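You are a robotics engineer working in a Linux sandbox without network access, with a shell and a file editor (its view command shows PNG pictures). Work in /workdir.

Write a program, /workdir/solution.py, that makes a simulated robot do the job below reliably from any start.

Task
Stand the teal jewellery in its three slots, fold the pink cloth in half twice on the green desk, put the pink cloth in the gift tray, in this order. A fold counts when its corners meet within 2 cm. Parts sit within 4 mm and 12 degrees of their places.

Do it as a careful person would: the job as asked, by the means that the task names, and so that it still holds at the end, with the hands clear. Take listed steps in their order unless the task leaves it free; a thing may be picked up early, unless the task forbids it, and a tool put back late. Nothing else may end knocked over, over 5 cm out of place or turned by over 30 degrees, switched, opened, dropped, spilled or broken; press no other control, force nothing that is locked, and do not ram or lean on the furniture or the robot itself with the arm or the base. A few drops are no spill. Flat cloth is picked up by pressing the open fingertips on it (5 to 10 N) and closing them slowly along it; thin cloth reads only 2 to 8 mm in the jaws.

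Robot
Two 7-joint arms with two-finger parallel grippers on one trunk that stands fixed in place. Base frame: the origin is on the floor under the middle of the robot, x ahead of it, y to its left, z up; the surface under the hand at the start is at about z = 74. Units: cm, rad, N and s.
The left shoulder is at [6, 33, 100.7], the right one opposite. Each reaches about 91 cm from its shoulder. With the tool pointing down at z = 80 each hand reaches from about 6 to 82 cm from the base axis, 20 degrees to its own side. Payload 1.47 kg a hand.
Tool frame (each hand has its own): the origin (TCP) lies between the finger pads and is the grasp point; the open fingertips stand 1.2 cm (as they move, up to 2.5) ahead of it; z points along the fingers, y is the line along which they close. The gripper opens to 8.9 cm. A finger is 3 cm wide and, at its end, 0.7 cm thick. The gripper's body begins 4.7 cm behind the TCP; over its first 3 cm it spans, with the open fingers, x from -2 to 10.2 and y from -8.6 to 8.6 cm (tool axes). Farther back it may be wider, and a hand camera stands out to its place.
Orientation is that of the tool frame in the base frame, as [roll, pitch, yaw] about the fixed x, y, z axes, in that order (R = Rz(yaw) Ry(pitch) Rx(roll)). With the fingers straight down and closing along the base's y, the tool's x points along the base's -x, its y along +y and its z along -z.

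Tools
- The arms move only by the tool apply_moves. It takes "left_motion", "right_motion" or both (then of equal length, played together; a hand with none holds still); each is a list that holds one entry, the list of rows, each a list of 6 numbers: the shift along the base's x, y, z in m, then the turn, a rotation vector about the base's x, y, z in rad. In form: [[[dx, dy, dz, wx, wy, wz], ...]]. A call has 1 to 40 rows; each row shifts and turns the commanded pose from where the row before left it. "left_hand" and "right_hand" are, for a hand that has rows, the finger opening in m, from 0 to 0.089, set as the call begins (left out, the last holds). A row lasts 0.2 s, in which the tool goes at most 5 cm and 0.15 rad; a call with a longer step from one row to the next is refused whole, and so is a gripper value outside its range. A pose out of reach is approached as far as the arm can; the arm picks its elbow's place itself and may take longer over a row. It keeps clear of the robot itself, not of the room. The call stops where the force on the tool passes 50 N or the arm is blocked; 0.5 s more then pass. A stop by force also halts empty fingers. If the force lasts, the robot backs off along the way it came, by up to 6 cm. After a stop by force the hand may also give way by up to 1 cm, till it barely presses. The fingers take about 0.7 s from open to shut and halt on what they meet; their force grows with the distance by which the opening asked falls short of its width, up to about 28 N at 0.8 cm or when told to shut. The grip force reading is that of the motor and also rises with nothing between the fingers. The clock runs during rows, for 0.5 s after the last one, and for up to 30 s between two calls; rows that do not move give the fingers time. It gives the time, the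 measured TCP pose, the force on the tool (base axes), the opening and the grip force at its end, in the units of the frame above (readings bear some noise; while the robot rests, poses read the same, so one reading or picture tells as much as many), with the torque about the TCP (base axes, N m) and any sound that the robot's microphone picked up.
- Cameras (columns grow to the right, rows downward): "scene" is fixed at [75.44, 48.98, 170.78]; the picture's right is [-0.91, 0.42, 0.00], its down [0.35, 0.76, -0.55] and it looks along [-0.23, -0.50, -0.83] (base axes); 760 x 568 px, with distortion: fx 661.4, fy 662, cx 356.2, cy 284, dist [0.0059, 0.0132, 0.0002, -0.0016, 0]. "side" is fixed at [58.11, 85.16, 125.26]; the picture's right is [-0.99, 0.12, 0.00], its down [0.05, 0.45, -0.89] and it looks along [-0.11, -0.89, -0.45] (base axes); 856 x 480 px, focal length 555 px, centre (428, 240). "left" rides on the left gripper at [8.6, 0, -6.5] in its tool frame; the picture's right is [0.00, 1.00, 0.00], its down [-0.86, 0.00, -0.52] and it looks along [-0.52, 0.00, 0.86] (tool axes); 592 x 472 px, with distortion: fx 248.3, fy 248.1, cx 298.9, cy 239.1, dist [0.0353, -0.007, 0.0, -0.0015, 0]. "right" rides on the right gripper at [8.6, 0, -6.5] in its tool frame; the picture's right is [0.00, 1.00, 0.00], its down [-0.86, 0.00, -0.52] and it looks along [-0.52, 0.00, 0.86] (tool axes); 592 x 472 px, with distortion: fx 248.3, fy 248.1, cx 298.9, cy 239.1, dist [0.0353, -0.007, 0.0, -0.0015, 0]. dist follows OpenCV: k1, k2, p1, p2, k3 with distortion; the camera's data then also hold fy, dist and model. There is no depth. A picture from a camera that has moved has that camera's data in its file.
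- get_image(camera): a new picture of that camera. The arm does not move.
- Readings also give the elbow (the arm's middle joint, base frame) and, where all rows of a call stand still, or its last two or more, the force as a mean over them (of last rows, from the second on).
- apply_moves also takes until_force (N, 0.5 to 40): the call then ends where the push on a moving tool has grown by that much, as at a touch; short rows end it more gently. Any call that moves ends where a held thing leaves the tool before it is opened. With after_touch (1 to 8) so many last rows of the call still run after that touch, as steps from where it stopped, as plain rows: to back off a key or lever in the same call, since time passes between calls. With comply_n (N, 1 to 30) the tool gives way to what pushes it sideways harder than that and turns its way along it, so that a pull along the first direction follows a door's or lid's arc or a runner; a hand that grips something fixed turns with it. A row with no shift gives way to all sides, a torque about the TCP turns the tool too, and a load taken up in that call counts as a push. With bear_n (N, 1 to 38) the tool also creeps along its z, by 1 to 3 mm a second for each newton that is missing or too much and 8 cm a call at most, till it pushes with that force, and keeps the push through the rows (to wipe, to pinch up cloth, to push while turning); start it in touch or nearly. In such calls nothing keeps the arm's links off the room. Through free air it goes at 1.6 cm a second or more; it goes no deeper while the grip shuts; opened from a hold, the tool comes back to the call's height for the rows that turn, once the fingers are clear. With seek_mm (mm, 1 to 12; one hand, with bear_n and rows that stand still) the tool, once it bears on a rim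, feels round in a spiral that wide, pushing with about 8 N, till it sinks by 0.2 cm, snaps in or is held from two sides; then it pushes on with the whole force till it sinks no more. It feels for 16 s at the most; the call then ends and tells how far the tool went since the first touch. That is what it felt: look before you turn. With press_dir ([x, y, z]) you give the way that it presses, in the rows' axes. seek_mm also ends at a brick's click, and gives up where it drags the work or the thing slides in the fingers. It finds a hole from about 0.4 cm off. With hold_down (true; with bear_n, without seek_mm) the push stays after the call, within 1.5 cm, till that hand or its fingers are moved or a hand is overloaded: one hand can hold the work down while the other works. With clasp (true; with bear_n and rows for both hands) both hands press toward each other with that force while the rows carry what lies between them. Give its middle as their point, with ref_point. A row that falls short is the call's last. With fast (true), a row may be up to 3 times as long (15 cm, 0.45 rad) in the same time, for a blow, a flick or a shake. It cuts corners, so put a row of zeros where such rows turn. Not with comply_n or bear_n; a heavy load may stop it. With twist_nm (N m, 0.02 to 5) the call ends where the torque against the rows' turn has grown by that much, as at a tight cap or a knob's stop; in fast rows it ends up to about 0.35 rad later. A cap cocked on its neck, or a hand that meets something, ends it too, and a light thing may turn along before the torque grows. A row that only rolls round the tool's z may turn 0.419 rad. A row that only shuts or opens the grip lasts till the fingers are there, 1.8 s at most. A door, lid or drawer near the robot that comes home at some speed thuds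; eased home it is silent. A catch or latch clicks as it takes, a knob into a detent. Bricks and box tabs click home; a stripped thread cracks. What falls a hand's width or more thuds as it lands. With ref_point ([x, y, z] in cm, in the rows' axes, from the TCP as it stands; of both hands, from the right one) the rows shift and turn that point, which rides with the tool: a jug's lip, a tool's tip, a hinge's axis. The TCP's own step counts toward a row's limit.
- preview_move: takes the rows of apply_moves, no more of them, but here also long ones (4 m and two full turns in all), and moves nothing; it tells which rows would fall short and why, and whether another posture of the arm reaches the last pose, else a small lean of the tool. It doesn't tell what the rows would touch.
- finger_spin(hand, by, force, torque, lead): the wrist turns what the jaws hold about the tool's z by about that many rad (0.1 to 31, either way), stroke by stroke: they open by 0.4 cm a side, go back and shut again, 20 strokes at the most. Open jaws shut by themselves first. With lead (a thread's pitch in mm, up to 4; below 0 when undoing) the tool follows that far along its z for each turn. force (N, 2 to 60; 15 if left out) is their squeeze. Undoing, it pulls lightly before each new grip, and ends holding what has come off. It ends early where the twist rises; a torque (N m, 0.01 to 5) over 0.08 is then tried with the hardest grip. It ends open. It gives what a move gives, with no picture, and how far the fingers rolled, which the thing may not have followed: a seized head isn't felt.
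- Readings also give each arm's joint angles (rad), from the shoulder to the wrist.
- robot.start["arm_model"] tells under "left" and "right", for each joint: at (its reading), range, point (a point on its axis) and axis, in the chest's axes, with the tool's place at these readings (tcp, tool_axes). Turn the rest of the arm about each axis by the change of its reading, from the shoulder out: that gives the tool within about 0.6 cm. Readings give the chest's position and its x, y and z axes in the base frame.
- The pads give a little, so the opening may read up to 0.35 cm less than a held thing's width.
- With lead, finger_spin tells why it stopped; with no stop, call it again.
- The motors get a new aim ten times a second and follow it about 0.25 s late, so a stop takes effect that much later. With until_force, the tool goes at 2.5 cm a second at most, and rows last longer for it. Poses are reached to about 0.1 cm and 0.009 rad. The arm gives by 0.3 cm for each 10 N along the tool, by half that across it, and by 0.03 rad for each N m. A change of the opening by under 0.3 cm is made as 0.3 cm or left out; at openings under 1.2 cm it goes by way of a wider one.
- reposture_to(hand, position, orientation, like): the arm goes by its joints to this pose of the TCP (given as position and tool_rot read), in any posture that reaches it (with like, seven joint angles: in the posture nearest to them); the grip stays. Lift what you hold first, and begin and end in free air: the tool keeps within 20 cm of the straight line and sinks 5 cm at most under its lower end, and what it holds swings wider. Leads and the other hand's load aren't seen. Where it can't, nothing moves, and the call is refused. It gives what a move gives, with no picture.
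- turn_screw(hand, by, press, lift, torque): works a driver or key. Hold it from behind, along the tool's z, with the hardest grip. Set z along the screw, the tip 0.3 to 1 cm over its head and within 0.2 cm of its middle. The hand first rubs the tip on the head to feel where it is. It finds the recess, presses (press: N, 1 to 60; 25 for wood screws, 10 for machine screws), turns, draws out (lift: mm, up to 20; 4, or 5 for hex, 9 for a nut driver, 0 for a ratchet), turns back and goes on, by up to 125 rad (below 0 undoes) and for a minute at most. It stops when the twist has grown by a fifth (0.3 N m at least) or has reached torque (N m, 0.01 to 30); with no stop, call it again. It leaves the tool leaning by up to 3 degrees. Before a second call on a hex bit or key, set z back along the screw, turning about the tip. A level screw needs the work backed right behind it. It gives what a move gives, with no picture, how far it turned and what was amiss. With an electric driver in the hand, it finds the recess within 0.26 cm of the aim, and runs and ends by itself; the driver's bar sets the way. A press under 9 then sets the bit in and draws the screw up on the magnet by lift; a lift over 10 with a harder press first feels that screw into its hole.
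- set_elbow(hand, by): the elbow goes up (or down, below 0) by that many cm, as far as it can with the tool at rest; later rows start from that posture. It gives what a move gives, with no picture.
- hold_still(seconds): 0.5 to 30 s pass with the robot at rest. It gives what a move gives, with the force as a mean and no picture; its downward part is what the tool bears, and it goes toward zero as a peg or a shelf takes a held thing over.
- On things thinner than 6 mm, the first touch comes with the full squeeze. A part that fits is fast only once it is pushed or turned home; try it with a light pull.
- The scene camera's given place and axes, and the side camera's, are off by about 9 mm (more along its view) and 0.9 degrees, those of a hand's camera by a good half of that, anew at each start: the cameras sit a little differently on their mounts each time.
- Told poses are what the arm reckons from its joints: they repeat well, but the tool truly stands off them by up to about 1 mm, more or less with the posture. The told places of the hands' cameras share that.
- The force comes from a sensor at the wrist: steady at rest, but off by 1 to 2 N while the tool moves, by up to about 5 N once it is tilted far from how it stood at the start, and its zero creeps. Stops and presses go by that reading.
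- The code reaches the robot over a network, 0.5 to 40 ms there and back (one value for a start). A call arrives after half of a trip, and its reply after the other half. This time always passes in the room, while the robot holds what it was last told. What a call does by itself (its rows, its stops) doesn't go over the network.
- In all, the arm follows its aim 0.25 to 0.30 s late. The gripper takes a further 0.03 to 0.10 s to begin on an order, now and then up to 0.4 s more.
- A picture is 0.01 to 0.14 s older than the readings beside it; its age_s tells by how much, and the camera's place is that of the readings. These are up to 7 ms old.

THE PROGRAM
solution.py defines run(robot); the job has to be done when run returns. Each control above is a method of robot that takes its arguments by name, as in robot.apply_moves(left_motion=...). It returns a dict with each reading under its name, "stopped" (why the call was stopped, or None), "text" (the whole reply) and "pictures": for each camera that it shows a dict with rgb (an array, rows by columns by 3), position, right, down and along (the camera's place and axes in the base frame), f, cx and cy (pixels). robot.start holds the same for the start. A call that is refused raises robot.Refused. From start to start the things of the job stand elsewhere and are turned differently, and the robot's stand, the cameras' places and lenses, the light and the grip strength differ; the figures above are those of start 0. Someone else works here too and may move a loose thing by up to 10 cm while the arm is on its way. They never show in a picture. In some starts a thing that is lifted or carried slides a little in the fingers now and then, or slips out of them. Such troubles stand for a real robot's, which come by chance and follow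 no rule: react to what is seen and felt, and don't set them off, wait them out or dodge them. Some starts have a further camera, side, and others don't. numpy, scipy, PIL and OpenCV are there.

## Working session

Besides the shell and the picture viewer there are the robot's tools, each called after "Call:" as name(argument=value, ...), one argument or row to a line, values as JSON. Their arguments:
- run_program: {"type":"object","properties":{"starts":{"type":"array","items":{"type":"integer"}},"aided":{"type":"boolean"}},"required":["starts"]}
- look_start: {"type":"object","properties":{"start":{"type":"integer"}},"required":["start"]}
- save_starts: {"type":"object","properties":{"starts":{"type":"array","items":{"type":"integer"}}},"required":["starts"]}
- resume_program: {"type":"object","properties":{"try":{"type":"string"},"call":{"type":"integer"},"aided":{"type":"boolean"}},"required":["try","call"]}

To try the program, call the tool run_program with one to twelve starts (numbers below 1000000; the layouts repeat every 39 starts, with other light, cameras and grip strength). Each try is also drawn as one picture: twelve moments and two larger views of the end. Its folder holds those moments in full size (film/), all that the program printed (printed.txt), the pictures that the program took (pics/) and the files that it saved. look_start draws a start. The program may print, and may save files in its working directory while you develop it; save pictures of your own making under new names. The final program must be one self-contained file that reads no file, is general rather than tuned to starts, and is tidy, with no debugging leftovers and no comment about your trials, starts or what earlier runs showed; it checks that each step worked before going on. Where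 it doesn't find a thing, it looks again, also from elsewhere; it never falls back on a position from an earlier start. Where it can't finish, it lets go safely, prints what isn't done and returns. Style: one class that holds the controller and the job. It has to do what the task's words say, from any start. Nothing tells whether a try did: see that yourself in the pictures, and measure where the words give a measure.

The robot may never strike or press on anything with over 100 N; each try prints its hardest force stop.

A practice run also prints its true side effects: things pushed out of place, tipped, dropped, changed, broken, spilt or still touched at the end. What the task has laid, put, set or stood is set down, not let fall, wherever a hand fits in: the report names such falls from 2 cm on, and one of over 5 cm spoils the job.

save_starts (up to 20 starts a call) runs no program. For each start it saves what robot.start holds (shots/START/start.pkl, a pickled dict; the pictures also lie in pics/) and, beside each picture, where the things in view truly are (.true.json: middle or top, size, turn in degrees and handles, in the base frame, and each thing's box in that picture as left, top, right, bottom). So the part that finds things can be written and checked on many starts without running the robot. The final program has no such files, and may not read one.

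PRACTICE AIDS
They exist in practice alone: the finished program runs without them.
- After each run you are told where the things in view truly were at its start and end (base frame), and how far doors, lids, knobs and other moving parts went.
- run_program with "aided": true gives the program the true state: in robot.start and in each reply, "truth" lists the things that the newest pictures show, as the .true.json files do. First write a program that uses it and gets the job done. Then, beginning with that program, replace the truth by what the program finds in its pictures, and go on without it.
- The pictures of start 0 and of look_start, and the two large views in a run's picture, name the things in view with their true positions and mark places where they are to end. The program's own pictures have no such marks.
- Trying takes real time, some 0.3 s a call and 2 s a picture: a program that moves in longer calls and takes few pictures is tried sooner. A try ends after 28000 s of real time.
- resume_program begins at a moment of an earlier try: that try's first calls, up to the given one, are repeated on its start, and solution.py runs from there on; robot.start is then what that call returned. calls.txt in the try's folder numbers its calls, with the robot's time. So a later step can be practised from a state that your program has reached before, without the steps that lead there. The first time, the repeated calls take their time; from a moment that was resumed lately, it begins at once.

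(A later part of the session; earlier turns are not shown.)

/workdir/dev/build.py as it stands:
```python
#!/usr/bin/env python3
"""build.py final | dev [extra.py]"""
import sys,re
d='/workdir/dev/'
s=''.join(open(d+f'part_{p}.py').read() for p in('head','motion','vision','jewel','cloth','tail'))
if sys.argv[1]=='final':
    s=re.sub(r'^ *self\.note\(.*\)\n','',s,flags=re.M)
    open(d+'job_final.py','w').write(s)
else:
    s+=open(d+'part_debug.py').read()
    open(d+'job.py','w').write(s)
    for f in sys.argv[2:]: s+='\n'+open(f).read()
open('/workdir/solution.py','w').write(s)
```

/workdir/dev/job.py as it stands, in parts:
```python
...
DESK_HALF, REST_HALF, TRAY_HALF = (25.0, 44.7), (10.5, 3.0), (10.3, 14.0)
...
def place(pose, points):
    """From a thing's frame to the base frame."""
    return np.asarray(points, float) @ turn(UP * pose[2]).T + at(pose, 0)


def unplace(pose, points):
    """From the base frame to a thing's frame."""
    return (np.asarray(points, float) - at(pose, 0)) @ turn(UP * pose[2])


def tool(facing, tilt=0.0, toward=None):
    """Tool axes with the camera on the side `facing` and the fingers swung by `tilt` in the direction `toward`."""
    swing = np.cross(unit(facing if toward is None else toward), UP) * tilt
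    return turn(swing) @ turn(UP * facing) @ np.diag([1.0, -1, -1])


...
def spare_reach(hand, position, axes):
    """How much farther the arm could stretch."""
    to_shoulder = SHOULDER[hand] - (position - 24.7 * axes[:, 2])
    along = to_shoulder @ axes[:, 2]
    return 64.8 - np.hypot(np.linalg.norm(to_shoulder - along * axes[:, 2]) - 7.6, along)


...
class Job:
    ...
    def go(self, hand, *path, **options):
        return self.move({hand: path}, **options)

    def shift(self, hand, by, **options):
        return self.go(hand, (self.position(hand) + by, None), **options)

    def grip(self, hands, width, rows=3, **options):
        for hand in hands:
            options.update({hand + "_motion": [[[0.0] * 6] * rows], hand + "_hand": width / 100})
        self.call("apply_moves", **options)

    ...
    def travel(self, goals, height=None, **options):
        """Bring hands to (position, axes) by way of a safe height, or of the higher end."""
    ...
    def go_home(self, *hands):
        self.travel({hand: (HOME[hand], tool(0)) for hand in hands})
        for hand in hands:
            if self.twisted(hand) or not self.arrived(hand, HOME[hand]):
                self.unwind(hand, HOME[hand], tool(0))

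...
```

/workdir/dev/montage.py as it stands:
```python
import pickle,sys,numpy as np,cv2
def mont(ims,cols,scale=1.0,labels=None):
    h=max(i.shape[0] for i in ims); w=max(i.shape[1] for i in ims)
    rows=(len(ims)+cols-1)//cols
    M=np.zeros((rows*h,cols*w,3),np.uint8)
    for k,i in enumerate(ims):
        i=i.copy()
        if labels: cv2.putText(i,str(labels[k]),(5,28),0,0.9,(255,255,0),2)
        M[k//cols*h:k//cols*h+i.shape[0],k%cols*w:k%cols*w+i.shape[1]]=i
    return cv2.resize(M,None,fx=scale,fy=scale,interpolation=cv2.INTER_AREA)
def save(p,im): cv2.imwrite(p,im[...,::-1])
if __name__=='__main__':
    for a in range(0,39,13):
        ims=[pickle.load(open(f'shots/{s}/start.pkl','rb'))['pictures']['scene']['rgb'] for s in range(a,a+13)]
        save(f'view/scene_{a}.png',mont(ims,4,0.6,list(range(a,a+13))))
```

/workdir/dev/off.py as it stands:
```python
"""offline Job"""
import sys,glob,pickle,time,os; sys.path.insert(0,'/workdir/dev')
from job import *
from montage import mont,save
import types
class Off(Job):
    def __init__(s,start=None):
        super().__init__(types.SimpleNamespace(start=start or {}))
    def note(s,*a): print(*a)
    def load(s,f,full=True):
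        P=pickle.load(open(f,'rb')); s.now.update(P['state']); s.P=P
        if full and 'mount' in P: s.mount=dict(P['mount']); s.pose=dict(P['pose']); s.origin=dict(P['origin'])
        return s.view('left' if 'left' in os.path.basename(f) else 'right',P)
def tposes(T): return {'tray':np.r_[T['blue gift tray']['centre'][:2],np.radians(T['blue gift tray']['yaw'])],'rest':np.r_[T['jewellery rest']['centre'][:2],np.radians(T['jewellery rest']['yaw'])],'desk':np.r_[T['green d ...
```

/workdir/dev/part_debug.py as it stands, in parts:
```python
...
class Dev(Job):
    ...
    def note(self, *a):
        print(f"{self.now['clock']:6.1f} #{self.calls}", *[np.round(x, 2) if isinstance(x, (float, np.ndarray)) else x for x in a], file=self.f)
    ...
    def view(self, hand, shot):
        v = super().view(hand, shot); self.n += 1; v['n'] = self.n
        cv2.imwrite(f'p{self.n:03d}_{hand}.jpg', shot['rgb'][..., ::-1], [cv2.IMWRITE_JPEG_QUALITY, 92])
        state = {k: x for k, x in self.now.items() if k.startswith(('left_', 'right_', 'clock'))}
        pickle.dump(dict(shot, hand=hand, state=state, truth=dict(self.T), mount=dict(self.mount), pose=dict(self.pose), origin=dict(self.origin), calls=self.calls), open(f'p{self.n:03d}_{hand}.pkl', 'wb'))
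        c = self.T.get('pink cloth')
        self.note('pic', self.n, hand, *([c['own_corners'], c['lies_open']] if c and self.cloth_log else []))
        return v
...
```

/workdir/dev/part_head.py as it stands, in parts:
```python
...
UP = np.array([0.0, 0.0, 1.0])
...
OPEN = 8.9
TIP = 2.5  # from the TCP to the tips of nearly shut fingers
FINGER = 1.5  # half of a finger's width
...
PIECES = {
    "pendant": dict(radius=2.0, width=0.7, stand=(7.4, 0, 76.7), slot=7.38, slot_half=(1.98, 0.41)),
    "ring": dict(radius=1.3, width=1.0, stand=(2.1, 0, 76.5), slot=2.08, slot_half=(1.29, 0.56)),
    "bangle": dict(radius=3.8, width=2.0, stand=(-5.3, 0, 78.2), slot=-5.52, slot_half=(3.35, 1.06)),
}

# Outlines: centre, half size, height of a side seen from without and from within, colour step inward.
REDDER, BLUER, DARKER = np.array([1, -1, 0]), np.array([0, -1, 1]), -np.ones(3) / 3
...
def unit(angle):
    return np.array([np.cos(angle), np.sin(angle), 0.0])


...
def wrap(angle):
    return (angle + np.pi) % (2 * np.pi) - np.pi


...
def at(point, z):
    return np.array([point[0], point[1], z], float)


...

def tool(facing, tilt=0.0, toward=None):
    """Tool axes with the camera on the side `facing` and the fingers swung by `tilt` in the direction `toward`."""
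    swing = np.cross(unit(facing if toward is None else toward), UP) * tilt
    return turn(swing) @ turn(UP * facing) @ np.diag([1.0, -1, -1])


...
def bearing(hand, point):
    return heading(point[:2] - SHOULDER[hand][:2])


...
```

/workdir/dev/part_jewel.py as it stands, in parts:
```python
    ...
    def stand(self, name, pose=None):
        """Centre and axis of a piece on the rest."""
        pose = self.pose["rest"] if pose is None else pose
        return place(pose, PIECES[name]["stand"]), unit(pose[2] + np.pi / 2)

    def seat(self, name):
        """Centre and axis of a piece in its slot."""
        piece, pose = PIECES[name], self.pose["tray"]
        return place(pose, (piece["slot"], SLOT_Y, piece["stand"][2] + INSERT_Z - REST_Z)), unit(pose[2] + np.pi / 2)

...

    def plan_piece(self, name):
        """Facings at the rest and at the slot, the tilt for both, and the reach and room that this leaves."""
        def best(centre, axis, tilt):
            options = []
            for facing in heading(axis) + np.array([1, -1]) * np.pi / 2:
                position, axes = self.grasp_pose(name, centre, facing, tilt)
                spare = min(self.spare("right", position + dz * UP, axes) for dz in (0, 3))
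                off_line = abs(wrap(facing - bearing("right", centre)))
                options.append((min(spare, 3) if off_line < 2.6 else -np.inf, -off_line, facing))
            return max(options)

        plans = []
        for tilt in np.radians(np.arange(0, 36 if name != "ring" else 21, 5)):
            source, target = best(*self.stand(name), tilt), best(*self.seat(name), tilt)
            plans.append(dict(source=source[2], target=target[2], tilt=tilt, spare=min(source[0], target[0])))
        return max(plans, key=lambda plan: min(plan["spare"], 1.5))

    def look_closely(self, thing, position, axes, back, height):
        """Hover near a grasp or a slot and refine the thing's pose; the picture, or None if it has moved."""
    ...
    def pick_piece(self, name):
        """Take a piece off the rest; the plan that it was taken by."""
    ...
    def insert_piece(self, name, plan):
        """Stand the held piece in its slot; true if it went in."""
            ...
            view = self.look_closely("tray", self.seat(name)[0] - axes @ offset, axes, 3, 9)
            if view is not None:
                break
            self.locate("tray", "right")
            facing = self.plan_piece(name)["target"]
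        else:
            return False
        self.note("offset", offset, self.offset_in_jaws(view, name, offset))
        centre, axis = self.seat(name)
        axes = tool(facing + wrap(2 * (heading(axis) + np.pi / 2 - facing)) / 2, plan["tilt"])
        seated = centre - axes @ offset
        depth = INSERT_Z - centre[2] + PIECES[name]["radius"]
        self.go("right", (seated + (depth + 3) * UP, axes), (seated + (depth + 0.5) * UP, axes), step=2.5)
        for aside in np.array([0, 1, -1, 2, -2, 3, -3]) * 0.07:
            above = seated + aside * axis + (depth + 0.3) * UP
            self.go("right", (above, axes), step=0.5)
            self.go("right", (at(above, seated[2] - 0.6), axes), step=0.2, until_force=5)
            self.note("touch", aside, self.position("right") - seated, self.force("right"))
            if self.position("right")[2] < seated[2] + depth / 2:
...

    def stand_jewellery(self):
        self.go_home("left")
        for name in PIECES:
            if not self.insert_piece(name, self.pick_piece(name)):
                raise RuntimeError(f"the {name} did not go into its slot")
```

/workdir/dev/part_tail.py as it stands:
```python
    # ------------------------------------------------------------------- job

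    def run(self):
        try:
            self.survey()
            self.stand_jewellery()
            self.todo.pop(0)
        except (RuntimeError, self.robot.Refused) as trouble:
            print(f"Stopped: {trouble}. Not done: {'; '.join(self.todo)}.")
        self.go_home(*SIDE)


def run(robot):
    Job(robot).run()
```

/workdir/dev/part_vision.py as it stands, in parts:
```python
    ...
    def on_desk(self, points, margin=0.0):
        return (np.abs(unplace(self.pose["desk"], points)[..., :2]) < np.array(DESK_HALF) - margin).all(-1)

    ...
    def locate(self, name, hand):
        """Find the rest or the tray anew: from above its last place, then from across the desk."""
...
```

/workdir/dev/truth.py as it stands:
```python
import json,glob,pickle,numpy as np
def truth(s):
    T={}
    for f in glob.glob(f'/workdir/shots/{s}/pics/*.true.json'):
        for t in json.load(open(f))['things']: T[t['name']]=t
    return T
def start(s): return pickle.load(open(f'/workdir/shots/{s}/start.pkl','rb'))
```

View /workdir/runs/023_start14/film.png

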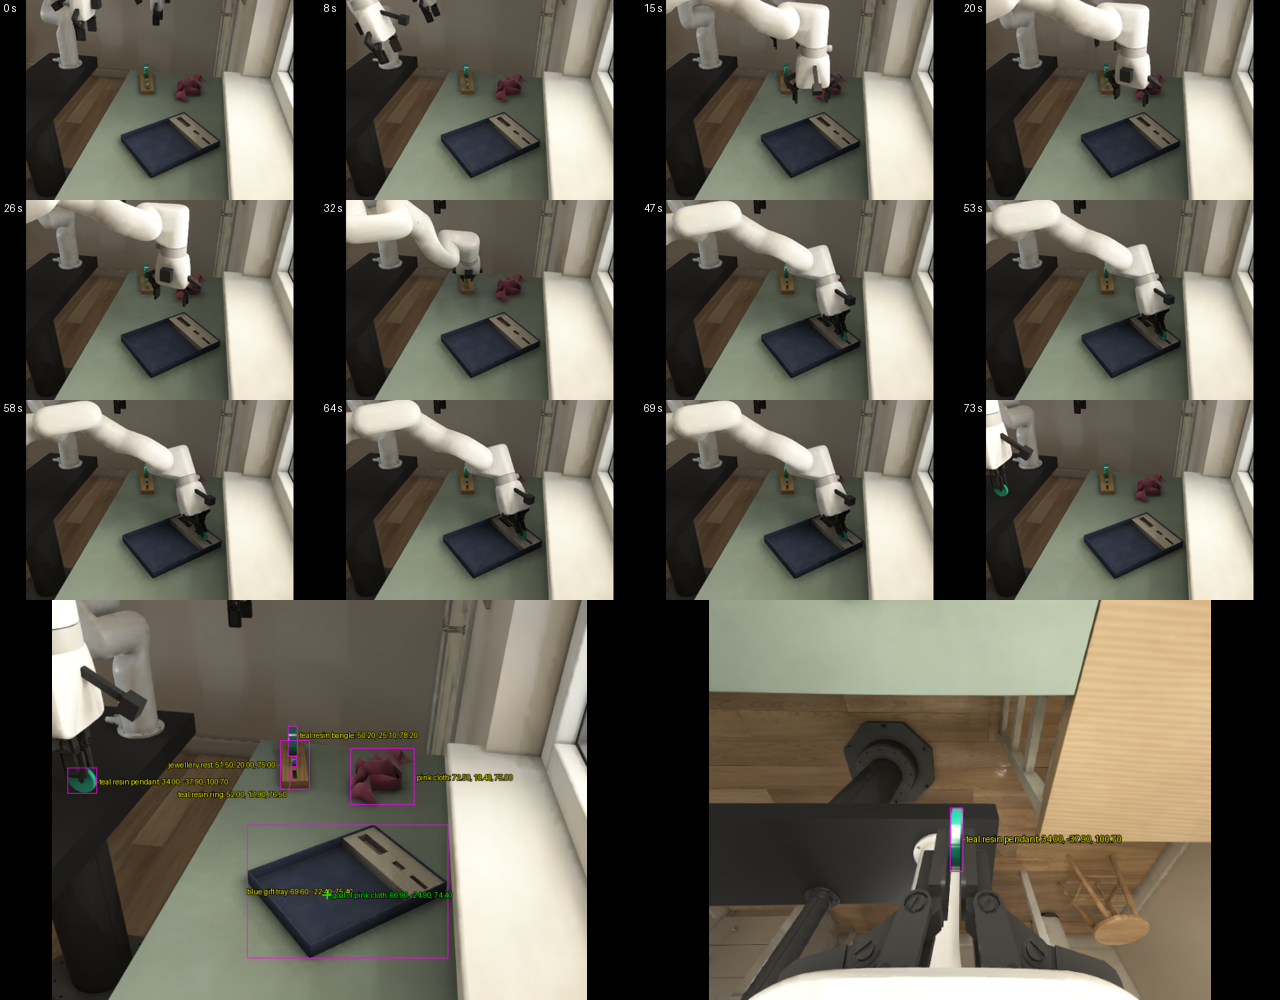

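```bash
cd /workdir; cat > dev/t4.py <<'E'
from off import *
from truth import *
def rectd(pose,half,P):
    q=np.abs(unplace(pose,P)[...,:2])-half
    return np.linalg.norm(np.maximum(q,0),axis=-1)
body=np.array([(x,y,0) for x in np.linspace(-10.5,10.5,8) for y in(-3,3)])
ims=[]
for s in range(39):
    tp=tposes(truth(s)); d=tp['desk']; L=d[1]+44.7; F=d[0]-25
    tc=place(tp['tray'],[(x,y,0) for x in(-10.3,10.3) for y in(-14,14)])
    best=None
    for yaw in np.radians(np.arange(0,180,15)):
        for x in np.arange(F+3,F+47,1.):
            for y in np.arange(L-87,L,1.):
                P=place((x,y,yaw),body)
                if best and P[:,1].max()>=best[0]: continue
                if (np.abs(P[:,:2]-d[:2])>np.array(DESK_HALF)-1).any(): continue
                if rectd(tp['tray'],TRAY_HALF,P).min()<3: continue
                if spare_reach('right',np.array([x,y,80]),tool(0))<2 or x>F+36: continue
                best=(P[:,1].max(),x,y,yaw)
    print(s,f'F {F:.0f} L {L:.0f} tray-left {L-tc[:,1].max():.0f} tray-right {tc[:,1].min()-L+89.4:.0f} front gap {tc[:,0].min()-F:.0f} park width {L-best[0]:.0f} at x-F {best[1]-F:.0f} yaw {np.degrees(best[3]):.0f}')
E
python3 dev/t4.py
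```

```text
0 F 40 L 38 tray-left 59 tray-right -4 front gap 10 park width 60 at x-F 9 yaw 60
1 F 40 L 34 tray-left 40 tray-right 15 front gap 10 park width 82 at x-F 12 yaw 0
2 F 35 L 38 tray-left 62 tray-right -2 front gap 11 park width 66 at x-F 4 yaw 90
3 F 30 L 34 tray-left 50 tray-right 8 front gap 7 park width 66 at x-F 35 yaw 75
4 F 30 L 29 tray-left 44 tray-right 12 front gap 11 park width 82 at x-F 12 yaw 0
5 F 40 L 24 tray-left 73 tray-right -5 front gap 12 park width 66 at x-F 4 yaw 90
6 F 40 L 38 tray-left 42 tray-right 14 front gap 13 park width 82 at x-F 12 yaw 0
7 F 35 L 38 tray-left 49 tray-right 6 front gap 8 park width 66 at x-F 4 yaw 90
8 F 35 L 38 tray-left 57 tray-right -2 front gap 8 park width 55 at x-F 11 yaw 45
9 F 50 L 44 tray-left 55 tray-right 1 front gap 7 park width 46 at x-F 12 yaw 0
10 F 35 L 24 tray-left 39 tray-right 22 front gap 8 park width 82 at x-F 12 yaw 0
11 F 25 L 38 tray-left 46 tray-right 9 front gap 11 park width 82 at x-F 12 yaw 0
12 F 35 L 38 tray-left 58 tray-right 1 front gap 16 park width 66 at x-F 4 yaw 90
13 F 50 L 38 tray-left 63 tray-right -2 front gap 5 park width 54 at x-F 12 yaw 0
14 F 40 L 34 tray-left 39 tray-right 17 front gap 11 park width 82 at x-F 12 yaw 0
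15 F 30 L 38 tray-left 53 tray-right 15 front gap 14 park width 82 at x-F 12 yaw 0
16 F 30 L 34 tray-left 37 tray-right 18 front gap 10 park width 82 at x-F 12 yaw 0
17 F 35 L 38 tray-left 61 tray-right 2 front gap 7 park width 55 at x-F 36 yaw 0
18 F 40 L 38 tray-left 42 tray-right 18 front gap 7 park width 82 at x-F 12 yaw 0
19 F 35 L 29 tray-left 52 tray-right 3 front gap 8 park width 45 at x-F 36 yaw 135
20 F 35 L 38 tray-left 49 tray-right 6 front gap 5 park width 66 at x-F 34 yaw 60
21 F 35 L 38 tray-left 52 tray-right 5 front gap 3 park width 50 at x-F 36 yaw 150
22 F 50 L 34 tray-left 49 tray-right 14 front gap 7 park width 82 at x-F 12 yaw 0
23 F 35 L 38 tray-left 49 tray-right 20 front gap 11 park width 82 at x-F 12 yaw 0
24 F 35 L 29 tray-left 52 tray-right 5 front gap 11 park width 66 at x-F 4 yaw 90
25 F 30 L 24 tray-left 54 tray-right 7 front gap 8 park width 82 at x-F 36 yaw 0
26 F 30 L 38 tray-left 40 tray-right 17 front gap 6 park width 82 at x-F 12 yaw 0
27 F 25 L 38 tray-left 51 tray-right 8 front gap 8 park width 66 at x-F 36 yaw 75
28 F 35 L 29 tray-left 40 tray-right 27 front gap 11 park width 82 at x-F 12 yaw 0
29 F 35 L 38 tray-left 49 tray-right 8 front gap 11 park width 66 at x-F 4 yaw 90
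30 F 30 L 38 tray-left 51 tray-right 4 front gap 4 park width 50 at x-F 36 yaw 120
31 F 35 L 34 tray-left 55 tray-right 4 front gap 10 park width 58 at x-F 4 yaw 90
32 F 40 L 34 tray-left 46 tray-right 9 front gap 10 park width 68 at x-F 11 yaw 135
33 F 35 L 38 tray-left 45 tray-right 12 front gap 7 park width 82 at x-F 12 yaw 0
34 F 40 L 29 tray-left 48 tray-right 7 front gap 3 park width 72 at x-F 33 yaw 30
35 F 45 L 38 tray-left 38 tray-right 18 front gap 12 park width 82 at x-F 12 yaw 0
36 F 40 L 38 tray-left 46 tray-right 9 front gap 8 park width 68 at x-F 34 yaw 45
37 F 40 L 34 tray-left 41 tray-right 16 front gap 7 park width 82 at x-F 12 yaw 0
38 F 25 L 29 tray-left 59 tray-right 2 front gap 8 park width 53 at x-F 35 yaw 165
```

```bash
cd /workdir; python3 - <<'E'
s=open('dev/part_head.py').read()
s=s.replace('''# Outlines:''','''# Where the fingertips can take hold of a thing: its thickness there, then points with the tool's facing.
HOLDS = {
    "rest": (6.0, [((0, 0, 74.4), 0), ((0, 0, 74.4), np.pi)]),
    "tray": (0.4, [((x, y, 75.0), facing + flip) for flip in (0, np.pi)
                   for x, y, facing in ((10.1, -4, np.pi / 2), (-10.1, -4, np.pi / 2), (0, -13.8, 0))]),
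}

# Outlines:''')
s=s.replace('''def tool(facing''','''def gap_to_box(pose, half, points):
    """Level distance from points to the rectangle of that pose and half size."""
    return np.linalg.norm(np.maximum(np.abs(unplace(pose, points)[..., :2]) - half, 0), axis=-1)


def tool(facing''')
open('dev/part_head.py','w').write(s)
s=open('dev/part_jewel.py').read()
s=s.replace('''    def plan_piece(self, name):
''','''    def plan_piece(self, name, pull=0.0):
''').replace('''            source, target = best(*self.stand(name), tilt), best(*self.seat(name), tilt)
''','''            centre, axis = self.seat(name)
            source, target = best(*self.stand(name), tilt), best(centre - pull * unit(0), axis, tilt)
''')
a=s.index('    def stand_jewellery')
s=s[:a]+'''    def stand_jewellery(self):
        self.go_home("left")
        for name in PIECES:
            pull = max(np.arange(0, 12, 1.5), key=lambda d: min(self.plan_piece(name, d)["spare"], 1.0 + 0.5 * (d > 0)) - (d > 0) / 2)
            if pull:
                self.relocate("tray", self.pose["tray"] - [pull, 0, 0], 0.1)
            if not self.insert_piece(name, self.pick_piece(name)):
                raise RuntimeError(f"the {name} did not go into its slot")

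    # --------------------------------------------------- making room on the desk

    def plan_hold(self, name, goal):
        """The best hold for bringing a thing to a goal pose: a function from pose to tool pose, and what it spares."""
        def hold(point, facing, tilt):
            def tool_pose(pose):
                axes = tool(pose[2] + facing, tilt)
                return place(pose, point) + FINGER * np.sin(tilt) * UP - (TIP - 0.2) * axes[:, 2], axes

            spare = 2.0
            for pose in (self.pose[name], goal):
                position, axes = tool_pose(pose)
                wound = abs(wrap(pose[2] + facing - bearing("right", position))) > 2.6
                spare = min(spare, *(self.spare("right", position + dz * UP, axes) - 99 * wound for dz in (0, 6)))
            return tool_pose, spare

        return max((hold(point, facing, tilt) for tilt in np.radians([0, 10, 20, 30]) for point, facing in HOLDS[name][1]),
                   key=lambda option: option[1])

    def relocate(self, name, goal, lift):
        """Take hold of the rest or the tray and bring it to the goal pose, `lift` above the desk."""
        thickness = HOLDS[name][0]
        for _ in range(4):
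            self.grip(["right"], min(thickness + 3.5, OPEN), rows=1)
            if self.look_closely(name, *self.plan_hold(name, goal)[0](self.pose[name]), 1, 12) is None:
                self.locate(name, "right")
                continue
            tool_pose = self.plan_hold(name, goal)[0]
            (start, start_axes), (end, end_axes) = tool_pose(self.pose[name]), tool_pose(goal)
            self.travel({"right": (start + 3 * UP, start_axes)})
            if self.go("right", (start, start_axes), step=0.5, until_force=4):
                self.grip(["right"], max(thickness - 1, 0))
                self.go("right", (start + lift * UP, start_axes), (end + lift * UP, end_axes),
                        (end + min(lift, 0.8) * UP, end_axes), step=2.5 if lift > 0.5 else 0.7)
                self.go("right", (end - 0.4 * UP, end_axes), step=0.3, until_force=4)
                self.grip(["right"], min(thickness + 3.5, OPEN))
            self.shift("right", 8 * UP, step=2.5)
            self.pose[name] = goal
            self.locate(name, "right")
            error = self.pose[name] - goal
            self.note("relocated", name, error)
            if np.linalg.norm(error[:2]) < 1.5 and abs(np.sin(error[2])) < 0.15:
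                return
        raise RuntimeError(f"the {name} could not be moved")

    def lift_between(self, start, goal):
        """How high the rest has to be carried on the straight way between two poses."""
        body = [(x, y, 0) for x in (-10.5, -5, 0, 5, 10.5) for y in (-3, 3)]
        swept = np.array([place(pose, body) for pose in np.linspace(start, goal, 12)])
        if min(np.linalg.norm(swept - at(self.seat(name)[0], 0), axis=-1).min() for name in PIECES) < 9:
            return 10.0
        return 4.5 if gap_to_box(self.pose["tray"], TRAY_HALF, swept).min() < 1.5 else 1.5

    def park_rest(self):
        """Set the empty rest aside, so that the desk's left part is free for the cloth."""
        desk, tray, rest = (self.pose[name] for name in ("desk", "tray", "rest"))
        body = [(x, y, 0) for x in (-10.5, -5, 0, 5, 10.5) for y in (-3, 3)]
        options = []
        for yaw in rest[2] + np.radians(np.arange(-90, 91, 15)):
            centres = np.mgrid[-22:12:1.5, -42:10:1.5, 0:1].reshape(3, -1).T + at(desk, 0)
            points = centres[:, None] + place((0, 0, yaw), body)
            free = self.on_desk(points, 1).all(1) & (gap_to_box(tray, TRAY_HALF, points).min(1) > 3)
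            free &= np.linalg.norm(centres - at(self.seat("bangle")[0], 0), axis=1) > 13
            for centre, reach_left in zip(centres[free], points[free, :, 1].max(1)):
                cost = 3 * max(reach_left - desk[1] + 5, 0) + np.linalg.norm(centre[:2] - rest[:2]) / 5
                options.append((cost + abs(yaw - rest[2]), np.r_[centre[:2], yaw]))
        options = sorted(options, key=lambda option: option[0])[:300]
        options.sort(key=lambda option: option[0] + 1.5 * self.lift_between(rest, option[1]))
        for _, goal in options:
            if self.plan_hold("rest", goal)[1] > 1:
                self.origin["rest"] = rest
                return self.relocate("rest", goal, self.lift_between(rest, goal))
        raise RuntimeError("there is no room to set the rest aside")

    def put_back(self):
        goal = self.origin["rest"]
        self.relocate("rest", goal, self.lift_between(self.pose["rest"], goal))

'''
open('dev/part_jewel.py','w').write(s)
s=open('dev/part_tail.py').read()
s=s.replace('''            self.todo.pop(0)
''','''            self.todo.pop(0)
            self.park_rest()
            self.put_back()
''')
open('dev/part_tail.py','w').write(s)
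s=open('dev/part_debug.py').read()
s=s.replace('''        self.note('pic', self.n, hand,''','''        for nm in PIECES:
            t = self.T.get('teal resin ' + nm)
            if t and hand == 'right' and np.linalg.norm(np.array(t['centre']) - self.position(hand)) < 7: self.note('true offset', nm, (np.array(t['centre']) - self.position(hand)) @ self.axes(hand), t['tilt'])
        self.note('pic', self.n, hand,''')
open('dev/part_debug.py','w').write(s)
E
python3 dev/build.py dev; cat > dev/t5.py <<'E'
from off import *
from truth import *
class O(Off):
    def relocate(s,name,goal,lift): s.out=(goal,lift)
for s in range(39):
    j=O(); j.pose=tposes(truth(s)); j.pose['rest'][2]+=0; t0=time.time()
    if np.sin(j.pose['rest'][2])>0: print('flip')
    pulls=[max(np.arange(0, 12, 1.5), key=lambda d: min(j.plan_piece(name, d)["spare"], 1.0 + 0.5 * (d > 0)) - (d > 0) / 2) for name in PIECES]
    j.park_rest(); g,l=j.out; d=j.pose['desk']
    print(s,np.array(pulls),[int(np.degrees(j.plan_piece(n)['tilt'])) for n in PIECES],'park',round(g[0]-d[0]+25),round(d[1]+44.7-g[1]),round(np.degrees(g[2])),'lift',l,round(time.time()-t0,1),end=' | ' if s%2==0 else '\n')
E
python3 dev/t5.py
```

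```text
0 [0. 0. 0.] [35, 0, 0] park 8 61 -85 lift 1.5 0.3 | 1 [0. 0. 0.] [0, 0, 25] park 6 63 -84 lift 4.5 0.3
2 [0. 0. 0.] [0, 0, 0] park 12 54 -5 lift 1.5 0.3 | 3 [0. 0. 0.] [0, 0, 0] park 36 75 -99 lift 10.0 0.3
4 [0. 0. 0.] [0, 0, 0] park 6 61 -82 lift 10.0 0.3 | 5 [0. 0. 0.] [0, 0, 0] park 12 54 4 lift 1.5 0.3
6 [0. 0. 0.] [0, 0, 5] park 6 61 -94 lift 1.5 0.3 | 7 [0. 0. 0.] [0, 0, 10] park 8 75 -70 lift 10.0 0.3
8 [0. 0. 0.] [35, 0, 5] park 12 54 -179 lift 1.5 0.3 | 9 [0. 0. 0.] [0, 0, 14] park 12 48 -181 lift 1.5 0.3
10 [0. 0. 0.] [0, 0, 0] park 36 70 -101 lift 10.0 0.3 | 11 [0. 0. 0.] [0, 0, 35] park 4 61 -92 lift 4.5 0.3
12 [0. 0. 0.] [14, 0, 0] park 6 61 -89 lift 1.5 0.3 | 13 [0. 0. 0.] [5, 14, 35] park 14 54 -182 lift 1.5 0.3
14 [3.  1.5 0. ] [35, 20, 10] park 4 61 -91 lift 1.5 0.3 | 15 [0. 0. 0.] [35, 20, 35] park 6 61 -92 lift 1.5 0.3
16 [0. 0. 0.] [0, 0, 0] park 6 69 -85 lift 10.0 0.3 | 17 [0. 0. 0.] [0, 0, 0] park 22 54 -184 lift 1.5 0.3
18 [0. 0. 0.] [0, 0, 5] park 6 76 -97 lift 4.5 0.3 | 19 [0. 0. 0.] [0, 0, 0] park 12 52 -148 lift 1.5 0.3
20 [0. 0. 0.] [0, 0, 10] park 36 73 -114 lift 10.0 0.3 | 21 [0. 0. 0.] [0, 0, 14] park 36 57 -25 lift 1.5 0.3
22 [0. 0. 0.] [0, 5, 20] park 15 82 -166 lift 10.0 0.4 | 23 [0. 0. 0.] [0, 0, 0] park 12 78 -25 lift 10.0 0.3
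24 [0. 0. 0.] [0, 0, 0] park 6 67 -86 lift 10.0 0.3 | 25 [0. 0. 0.] [0, 0, 0] park 14 52 5 lift 1.5 0.3
26 [0. 0. 0.] [0, 0, 0] park 36 63 -110 lift 10.0 0.3 | 27 [0. 0. 0.] [0, 0, 0] park 36 75 -103 lift 10.0 0.3
28 [0. 0. 0.] [0, 0, 0] park 6 61 -81 lift 4.5 0.3 | 29 [0. 0. 0.] [0, 0, 10] park 6 64 -83 lift 4.5 0.3
30 [0. 0. 0.] [0, 0, 0] park 36 60 -54 lift 4.5 0.3 | 31 [0. 0. 0.] [0, 0, 0] park 4 57 -92 lift 1.5 0.3
32 [0. 0. 0.] [0, 0, 0] park 6 75 -84 lift 10.0 0.3 | 33 [0. 0. 0.] [0, 0, 14] park 10 78 -53 lift 4.5 0.3
34 [0. 0. 0.] [0, 0, 0] park 36 75 -138 lift 10.0 0.3 | 35 [0. 0. 0.] [10, 20, 35] park 9 61 -62 lift 10.0 0.3
36 [0. 0. 0.] [0, 0, 0] park 36 78 -133 lift 10.0 0.3 | 37 [0. 0. 0.] [0, 0, 0] park 36 70 -102 lift 10.0 0.3
38 [0. 0. 0.] [0, 0, 0] park 33 57 -23 lift 1.5 0.3 | 
```

```bash
cd /workdir; python3 - <<'E'
s=open('dev/part_jewel.py').read()
s=s.replace('min(plan["spare"], 1.5))','min(plan["spare"], 1.0))')
s=s.replace('''            pull = max(np.arange(0, 12, 1.5), key=lambda d: min(self.plan_piece(name, d)["spare"], 1.0 + 0.5 * (d > 0)) - (d > 0) / 2)
            if pull:
                self.relocate("tray", self.pose["tray"] - [pull, 0, 0], 0.1)
''','''            pull = max(range(12), key=lambda pull: min(self.plan_piece(name, pull)["spare"], 1.0))
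            if pull:
                self.relocate("tray", self.pose["tray"] - [pull + 1, 0, 0], 0.1)
''')
open('dev/part_jewel.py','w').write(s)
E
python3 dev/build.py dev
```

```text
(no output)
```

Call:
run_program(
  starts=[131,130,113,100,101,102,104,105],
  aided=true,
)

```text
start 131: the program ran to its end; ended at 180 s after 103 calls; force stops 0; side effects: none; picture: runs/024_start131/film.png
truly, at the start (base frame, cm): blue gift tray middle [68.5, -22.3, 75.4], turned -48.0 degrees; teal resin bangle middle [50.2, 25.1, 78.2], turned 104.0 degrees; teal resin ring middle [52.0, 17.9, 76.5], turned 104.0 degrees; teal resin pendant middle [53.3, 12.7, 76.7], turned 104.0 degrees; pink cloth middle [72.5, 18.4, 75.8], its own corners [[72.8, 7.4, 74.1], [67.4, 18.2, 74.1], [80.2, 28.4, 74.1], [73.5, 26.5, 76.2]], 23% lying open; green desk top [64.9, -11.2, 74.0], turned -90.0 degrees; gift tray top [65.7, -24.8, 74.4], turned -48.0 degrees; jewellery rest middle [51.5, 20.0, 75.0], turned -76.0 degrees
truly, at the end (base frame, cm): blue gift tray middle [65.6, -22.4, 75.4], turned -48.0 degrees; teal resin bangle middle [60.4, -8.0, 75.0], turned -28.0 degrees; teal resin ring middle [74.5, -17.3, 76.9], turned 132.0 degrees; teal resin pendant middle [77.9, -21.2, 77.1], turned -48.0 degrees; pink cloth middle [72.5, 18.4, 75.8], its own corners [[72.8, 7.4, 74.1], [67.4, 18.2, 74.1], [80.2, 28.4, 74.1], [73.5, 26.5, 76.2]], 23% lying open; green desk top [64.9, -11.2, 74.0], turned -90.0 degrees; gift tray top [62.9, -24.8, 74.4], turned -48.0 degrees; jewellery rest middle [51.5, 20.0, 75.0], turned -76.0 degrees

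start 130: the program ran to its end; ended at 152 s after 97 calls; force stops 0; side effects: none; picture: runs/024_start130/film.png
truly, at the start (base frame, cm): blue gift tray middle [65.6, -38.8, 75.4], turned 0.0 degrees; teal resin bangle middle [66.0, 25.8, 78.2], turned 58.0 degrees; teal resin ring middle [62.1, 19.5, 76.5], turned 58.0 degrees; teal resin pendant middle [59.3, 15.0, 76.7], turned 58.0 degrees; pink cloth middle [74.1, 12.8, 75.6], its own corners [[75.5, 2.4, 74.1], [68.8, 10.1, 74.1], [80.5, 24.0, 74.1], [72.9, 20.6, 75.8]], 23% lying open; green desk top [74.9, -6.2, 74.0], turned -90.0 degrees; gift tray top [65.6, -42.5, 74.4], turned 0.0 degrees; jewellery rest middle [63.3, 21.4, 75.0], turned -122.0 degrees
truly, at the end (base frame, cm): blue gift tray middle [65.6, -39.7, 75.4], turned 0.0 degrees; teal resin bangle middle [59.8, -29.8, 78.6], turned 0.0 degrees; teal resin ring middle [59.7, -23.4, 75.3], turned -147.0 degrees; teal resin pendant middle [72.7, -31.8, 76.7], turned 62.0 degrees; pink cloth middle [78.0, 4.9, 75.3], its own corners [[79.7, -3.2, 74.1], [74.2, -1.8, 74.1], [78.8, 18.9, 74.1], [75.0, 11.4, 76.3]], 25% lying open; green desk top [74.9, -6.2, 74.0], turned -90.0 degrees; gift tray top [65.7, -43.4, 74.4], turned 0.0 degrees

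start 113: the program ran to its end; ended at 153 s after 89 calls; force stops 0; side effects: none; picture: runs/024_start113/film.png
truly, at the start (base frame, cm): blue gift tray middle [71.8, -16.5, 75.4], turned 21.0 degrees; teal resin bangle middle [55.2, 23.2, 78.2], turned 118.0 degrees; teal resin ring middle [58.7, 16.7, 76.5], turned 118.0 degrees; teal resin pendant middle [61.2, 12.0, 76.7], turned 118.0 degrees; pink cloth middle [72.9, 22.3, 75.9], its own corners [[76.3, 13.0, 74.1], [68.0, 20.2, 74.1], [75.6, 33.9, 74.1], [73.7, 31.6, 77.1]], 22% lying open; green desk top [69.9, -6.2, 74.0], turned -90.0 degrees; gift tray top [73.1, -20.0, 74.4], turned 21.0 degrees; jewellery rest middle [57.7, 18.6, 75.0], turned -62.0 degrees
truly, at the end (base frame, cm): blue gift tray middle [71.9, -16.5, 75.4], turned 21.0 degrees; teal resin bangle middle [62.9, -9.2, 78.6], turned 21.0 degrees; teal resin ring middle [70.2, -6.4, 76.9], turned 21.0 degrees; teal resin pendant middle [75.1, -4.5, 77.1], turned 21.0 degrees; pink cloth middle [72.9, 22.3, 75.9], its own corners [[76.3, 13.0, 74.1], [68.0, 20.2, 74.1], [75.6, 33.9, 74.1], [73.7, 31.6, 77.1]], 22% lying open; green desk top [69.9, -6.2, 74.0], turned -90.0 degrees; gift tray top [73.2, -20.0, 74.4], turned 21.0 degrees; jewellery rest middle [57.7, 18.6, 75.0], turned -62.0 degrees

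start 100: the program ran to its end; ended at 146 s after 89 calls; force stops 0; side effects: none; picture: runs/024_start100/film.png
truly, at the start (base frame, cm): blue gift tray middle [72.6, -28.4, 75.4], turned 76.0 degrees; teal resin bangle middle [63.0, 14.6, 78.2], turned 104.0 degrees; teal resin ring middle [64.8, 7.4, 76.5], turned 104.0 degrees; teal resin pendant middle [66.0, 2.2, 76.7], turned 104.0 degrees; pink cloth middle [81.5, 13.7, 75.7], its own corners [[83.1, 3.3, 74.1], [76.5, 11.1, 74.1], [87.8, 23.8, 74.1], [83.0, 22.5, 77.2]], 22% lying open; green desk top [74.9, -11.2, 74.0], turned -90.0 degrees; gift tray top [76.2, -29.3, 74.4], turned 76.0 degrees; jewellery rest middle [64.2, 9.5, 75.0], turned -76.0 degrees
truly, at the end (base frame, cm): blue gift tray middle [72.6, -28.5, 75.4], turned 76.0 degrees; teal resin bangle middle [61.5, -31.7, 78.6], turned 76.0 degrees; teal resin ring middle [63.4, -24.1, 76.9], turned 76.0 degrees; teal resin pendant middle [64.7, -19.0, 77.1], turned 76.0 degrees; pink cloth middle [81.5, 13.7, 75.7], its own corners [[83.1, 3.3, 74.1], [76.5, 11.1, 74.1], [87.8, 23.8, 74.1], [83.0, 22.5, 77.2]], 22% lying open; green desk top [74.9, -11.2, 74.0], turned -90.0 degrees; gift tray top [76.2, -29.4, 74.4], turned 76.0 degrees

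start 101: the program ran to its end; ended at 153 s after 95 calls; force stops 0; side effects: none; picture: runs/024_start101/film.png
truly, at the start (base frame, cm): blue gift tray middle [60.0, -20.8, 75.4], turned 90.0 degrees; teal resin bangle middle [43.8, 19.0, 78.2], turned 95.0 degrees; teal resin ring middle [44.4, 11.6, 76.5], turned 95.0 degrees; teal resin pendant middle [44.8, 6.3, 76.7], turned 95.0 degrees; pink cloth middle [62.6, 13.8, 75.7], its own corners [[65.6, 4.0, 74.1], [57.4, 11.2, 74.2], [65.5, 25.7, 74.1], [63.1, 23.5, 76.5]], 22% lying open; green desk top [59.9, -6.2, 74.0], turned -90.0 degrees; gift tray top [63.7, -20.7, 74.4], turned 90.0 degrees; jewellery rest middle [44.2, 13.7, 75.0], turned -85.0 degrees
truly, at the end (base frame, cm): blue gift tray middle [60.1, -20.8, 75.4], turned 90.0 degrees; teal resin bangle middle [50.1, -26.5, 78.6], turned 90.0 degrees; teal resin ring middle [50.1, -18.8, 76.9], turned 90.0 degrees; teal resin pendant middle [50.1, -13.5, 77.1], turned 90.0 degrees; pink cloth middle [62.6, 13.8, 75.7], its own corners [[65.6, 4.0, 74.1], [57.4, 11.2, 74.2], [65.5, 25.7, 74.1], [63.1, 23.5, 76.5]], 22% lying open; green desk top [59.9, -6.2, 74.0], turned -90.0 degrees; gift tray top [63.8, -20.8, 74.4], turned 90.0 degrees; jewellery rest middle [44.3, 13.8, 75.0], turned -85.0 degrees

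start 102: the program ran to its end; ended at 157 s after 92 calls; force stops 0; side effects: none; picture: runs/024_start102/film.png
truly, at the start (base frame, cm): blue gift tray middle [60.5, -39.5, 75.4], turned 18.0 degrees; teal resin bangle middle [42.6, 9.2, 78.2], turned 124.0 degrees; teal resin ring middle [46.7, 3.1, 76.5], turned 124.0 degrees; teal resin pendant middle [49.7, -1.3, 76.7], turned 124.0 degrees; pink cloth middle [64.7, 2.7, 75.5], its own corners [[70.2, -6.0, 74.1], [60.1, -1.4, 74.1], [66.4, 15.5, 74.1], [68.8, 13.3, 74.1]], 27% lying open; green desk top [59.9, -16.2, 74.0], turned -90.0 degrees; gift tray top [61.7, -43.0, 74.4], turned 18.0 degrees; jewellery rest middle [45.5, 4.9, 75.0], turned -56.0 degrees
truly, at the end (base frame, cm): blue gift tray middle [60.6, -39.6, 75.4], turned 18.0 degrees; teal resin bangle middle [52.1, -31.9, 78.6], turned 18.0 degrees; teal resin ring middle [59.4, -29.5, 76.9], turned 18.0 degrees; teal resin pendant middle [64.4, -27.8, 77.1], turned 18.0 degrees; pink cloth middle [64.7, 2.7, 75.5], its own corners [[70.2, -6.0, 74.1], [60.1, -1.4, 74.1], [66.4, 15.5, 74.1], [68.8, 13.3, 74.1]], 27% lying open; green desk top [59.9, -16.2, 74.0], turned -90.0 degrees; gift tray top [61.7, -43.1, 74.4], turned 18.0 degrees

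start 104: the program ran to its end; ended at 162 s after 89 calls; force stops 1, the hardest at 50 N; side effects: none; picture: runs/024_start104/film.png
truly, at the start (base frame, cm): blue gift tray middle [49.5, -17.7, 75.4], turned -14.0 degrees; teal resin bangle middle [37.5, 26.7, 78.2], turned 100.0 degrees; teal resin ring middle [38.8, 19.4, 76.5], turned 100.0 degrees; teal resin pendant middle [39.7, 14.2, 76.7], turned 100.0 degrees; pink cloth middle [61.8, 19.8, 75.6], its own corners [[64.3, 10.0, 74.1], [56.7, 16.1, 74.1], [64.7, 31.3, 74.1], [68.5, 28.9, 74.1]], 27% lying open; green desk top [54.9, -6.2, 74.0], turned -90.0 degrees; gift tray top [48.6, -21.3, 74.4], turned -14.0 degrees; jewellery rest middle [38.4, 21.5, 75.0], turned -80.0 degrees
truly, at the end (base frame, cm): blue gift tray middle [49.4, -17.6, 75.4], turned -14.0 degrees; teal resin bangle middle [46.3, -6.4, 78.6], turned -14.0 degrees; teal resin ring middle [53.8, -8.4, 76.9], turned -15.0 degrees; teal resin pendant middle [59.0, -9.6, 77.1], turned -14.0 degrees; pink cloth middle [61.8, 19.8, 75.6], its own corners [[64.3, 10.0, 74.1], [56.7, 16.1, 74.1], [64.7, 31.3, 74.1], [68.5, 28.9, 74.1]], 27% lying open; green desk top [54.9, -6.2, 74.0], turned -90.0 degrees; gift tray top [48.5, -21.1, 74.4], turned -14.0 degrees; jewellery rest middle [38.4, 21.6, 75.0], turned -81.0 degrees

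start 105: the program ran to its end; ended at 195 s after 116 calls; force stops 6, the hardest at 50 N; side effects: none; picture: runs/024_start105/film.png
truly, at the start (base frame, cm): blue gift tray middle [44.6, -28.1, 75.4], turned -8.0 degrees; teal resin bangle middle [34.0, 20.0, 78.2], turned 107.0 degrees; teal resin ring middle [36.3, 12.9, 76.5], turned 107.0 degrees; teal resin pendant middle [37.9, 7.9, 76.7], turned 107.0 degrees; pink cloth middle [54.7, 21.5, 75.9], its own corners [[62.9, 13.9, 74.1], [52.4, 17.6, 74.1], [53.6, 31.9, 74.1], [49.7, 29.0, 76.9]], 20% lying open; green desk top [49.9, -6.2, 74.0], turned -90.0 degrees; gift tray top [44.0, -31.8, 74.4], turned -8.0 degrees; jewellery rest middle [35.6, 15.0, 75.0], turned -73.0 degrees
truly, at the end (base frame, cm): blue gift tray middle [44.5, -28.1, 75.4], turned -8.0 degrees; teal resin bangle middle [34.8, -3.9, 77.8], turned 35.0 degrees; teal resin ring middle [47.9, -18.5, 76.9], turned -8.0 degrees; teal resin pendant middle [53.2, -19.3, 77.1], turned -8.0 degrees; pink cloth middle [54.7, 21.5, 75.9], its own corners [[62.9, 13.9, 74.1], [52.4, 17.6, 74.1], [53.6, 31.9, 74.1], [49.7, 29.0, 76.9]], 20% lying open; green desk top [49.9, -6.2, 74.0], turned -90.0 degrees; gift tray top [44.0, -31.8, 74.4], turned -8.0 degrees; jewellery rest middle [61.0, -34.6, 75.0], turned -102.0 degrees
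Stopped: the rest could not be moved. Not done: fold the cloth twice; put the cloth in the tray.
```

```bash
cd /workdir; for s in 131 130; do echo == $s; awk '/mount/{f=1} f' runs/024_start$s/log.txt | sed -e 's/ q \[[^]]*\]//' | cut -c1-170 | awk -v s=$s '(s==131 && $1>105 && $1<140) || (s==130 && $1>26 && $1<75)'; done
```

```text
== 131
    105.6 #64 apply r n2 [50.38 24.37 85.31] F [ 0.1  0.1 -0.4] w 4.37 0.0 
    107.4 #65 apply r n6 [50.37 24.44 82.53] F [0.1 0.2 0.3] w 4.37 0.1 
    108.9 #66 apply r n3 [50.36 24.45 82.54] F [0.  0.3 0.3] w 1.95 27.6 
    110.1 #67 apply r n3 [50.39 24.47 84.98] F [ 0.1  0.1 -0.7] w 1.95 28.1 
    114.6 #68 apply r n23 [63.93 -3.52 90.99] F [0.2 0.3 0.1] w 1.15 0.1 stopped in row 20 (right hand): the held thing left the tool; the comm
 115.6 #70 pic 18 right
 115.6 #70 offset [-0.07  0.    4.4 ] None
    117.3 #71 apply r n5 [ 68.94 -11.1   85.07] F [0.3 0.3 0.1] w 1.15 0.1 
    118.1 #72 apply r n1 [ 68.86 -11.05  84.79] F [ 0.2  0.2 -0.1] w 1.15 0.1 
    121.3 #73 apply r n13 [ 69.06 -11.04  82.39] F [-0.1  0.1  0. ] w 1.15 0.0 
 121.3 #73 touch 0.0 [ 0.12  0.05 -0.57] [-0.1  0.1  0. ]
    122.6 #74 apply r n3 [ 69.06 -11.04  82.39] F [-0.2  0.2  0. ] w 3.97 0.1 
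    123.8 #75 apply r n3 [ 69.04 -11.01  88.41] F [ 0.   0.3 -0.3] w 3.97 0.1 
    125.1 #76 apply r n1 [ 69.05 -11.04  88.38] F [ 0.   0.2 -0.2] w 8.88 0.1 
    128.0 #77 apply r n11 [51.18 21.03 88.71] F [0.  0.4 0.2] w 8.88 0.1 
 129.0 #79 pic 19 right
    130.8 #80 apply r n5 [51.51 20.03 79.66] F [ 0.   0.2 -0.3] w 8.88 0.1 
    132.6 #81 apply r n6 [51.51 20.05 76.74] F [ 0.1 -0.1  0. ] w 8.88 0.0 
    134.2 #82 apply r n3 [51.51 20.05 76.73] F [0.1 0.3 0.1] w 6.01 27.4 
== 130
     27.4 #14 apply l n12 [ 33.98  39.99 103.91] F [-0.1  0.3 -0.4] w 8.88 0.0 
     28.6 #15 apply r n1 [ 66.49 -38.33  93.06] F [-0.2 -0.3  0. ] w 3.08 0.0 
     32.1 #16 apply r n14 [58.33 13.41 89.12] F [-0.2 -0.2  0.3] w 3.08 0.0 
  33.1 #18 pic 11 right
     34.3 #19 apply r n2 [59.36 14.94 82.21] F [ 0.3 -1.2 -0.1] w 3.08 0.0 
     36.2 #20 apply r n7 [59.31 14.85 79.16] F [-0.2 -0.3  0.1] w 3.08 0.1 
     37.8 #21 apply r n3 [59.32 14.85 79.16] F [-0.2 -0.2  0.2] w 0.68 28.2 
     38.9 #22 apply r n3 [59.41 14.86 81.65] F [-0.1 -0.1  0. ] w 0.68 27.6 
     42.0 #23 apply r n12 [ 68.89 -28.68  88.24] F [-0.2 -0.3 -0.2] w 0.68 27.9 
  43.0 #25 true offset pendant [-0.11 -0.06  2.45] 90
  43.0 #25 pic 12 right
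  43.0 #25 offset [0.06 0.   2.47] [-0.28  0.    2.73]
     44.8 #26 apply r n4 [ 73.07 -28.75  82.88] F [ 0.2 -0.2  1.4] w 0.0 23.3 stopped in row 4 (right hand): the held thing left the tool; the comma
     46.1 #27 apply r n4 [ 73.26 -28.78  82.8 ] F [ 4.  -0.7 16.8] w 0.0 22.5 
     47.6 #28 apply r n20 [ 73.49 -28.83  82.78] F [ 0.1 -0.4  1.6] w 0.0 22.5 stopped in row 5 (right hand): the force on the tool changed by as muc
  47.6 #28 touch 0.0 [ 0.86 -0.09  3.2 ] [ 0.1 -0.4  1.6]
     48.4 #29 apply r n1 [ 73.47 -28.85  83.06] F [-0.1 -0.3  0. ] w 0.0 22.4 
     50.0 #30 apply r n5 [ 72.64 -28.67  81.22] F [-0.3 -0.2  0.3] w 0.0 22.8 
     52.7 #31 apply r n12 [ 72.68 -28.6   79.7 ] F [ 0.1 -0.4  0.9] w 0.0 23.0 stopped in row 11 (right hand): the force on the tool changed by as mu
  52.7 #31 touch 0.07 [0.05 0.14 0.12] [ 0.1 -0.4  0.9]
     54.3 #32 apply r n3 [ 72.66 -28.65  79.79] F [0.1 0.5 2.3] w 2.68 0.3 
     55.6 #33 apply r n3 [ 72.61 -28.66  85.64] F [-0.4 -0.3  0.1] w 2.68 0.0 
     56.6 #34 apply r n1 [ 72.61 -28.67  85.65] F [-0.4 -0.3 -0.1] w 3.4 0.0 
     59.8 #35 apply r n13 [59.93 16.09 88.61] F [-0.1  0.   0.1] w 3.4 0.1 
  60.8 #37 pic 13 right
     62.0 #38 apply r n2 [61.79 18.91 82.23] F [-0.2 -0.2 -0.8] w 3.4 0.1 
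     63.7 #39 apply r n6 [61.89 18.97 79.27] F [-0.4 -0.3  0.1] w 3.4 0.0 
     65.3 #40 apply r n3 [61.88 18.97 79.26] F [-0.3 -0.2  0.1] w 1.0 22.0 
     66.4 #41 apply r n3 [61.9  18.96 81.72] F [-0.6 -0.5 -0.3] w 1.0 21.5 
     69.5 #42 apply r n13 [ 61.62 -28.63  87.66] F [-0.3 -0.4 -0.2] w 0.2 0.1 stopped in row 13 (right hand): the held thing left the tool; the comm
  70.5 #44 pic 14 right
  70.5 #44 offset [-0.08 -0.    2.84] None
     72.0 #45 apply r n4 [ 67.04 -28.76  81.08] F [0.  0.2 0.2] w 0.2 0.0 
     72.7 #46 apply r n1 [ 66.89 -28.86  80.71] F [-0.5 -0.1 -0.1] w 0.2 0.0 
```

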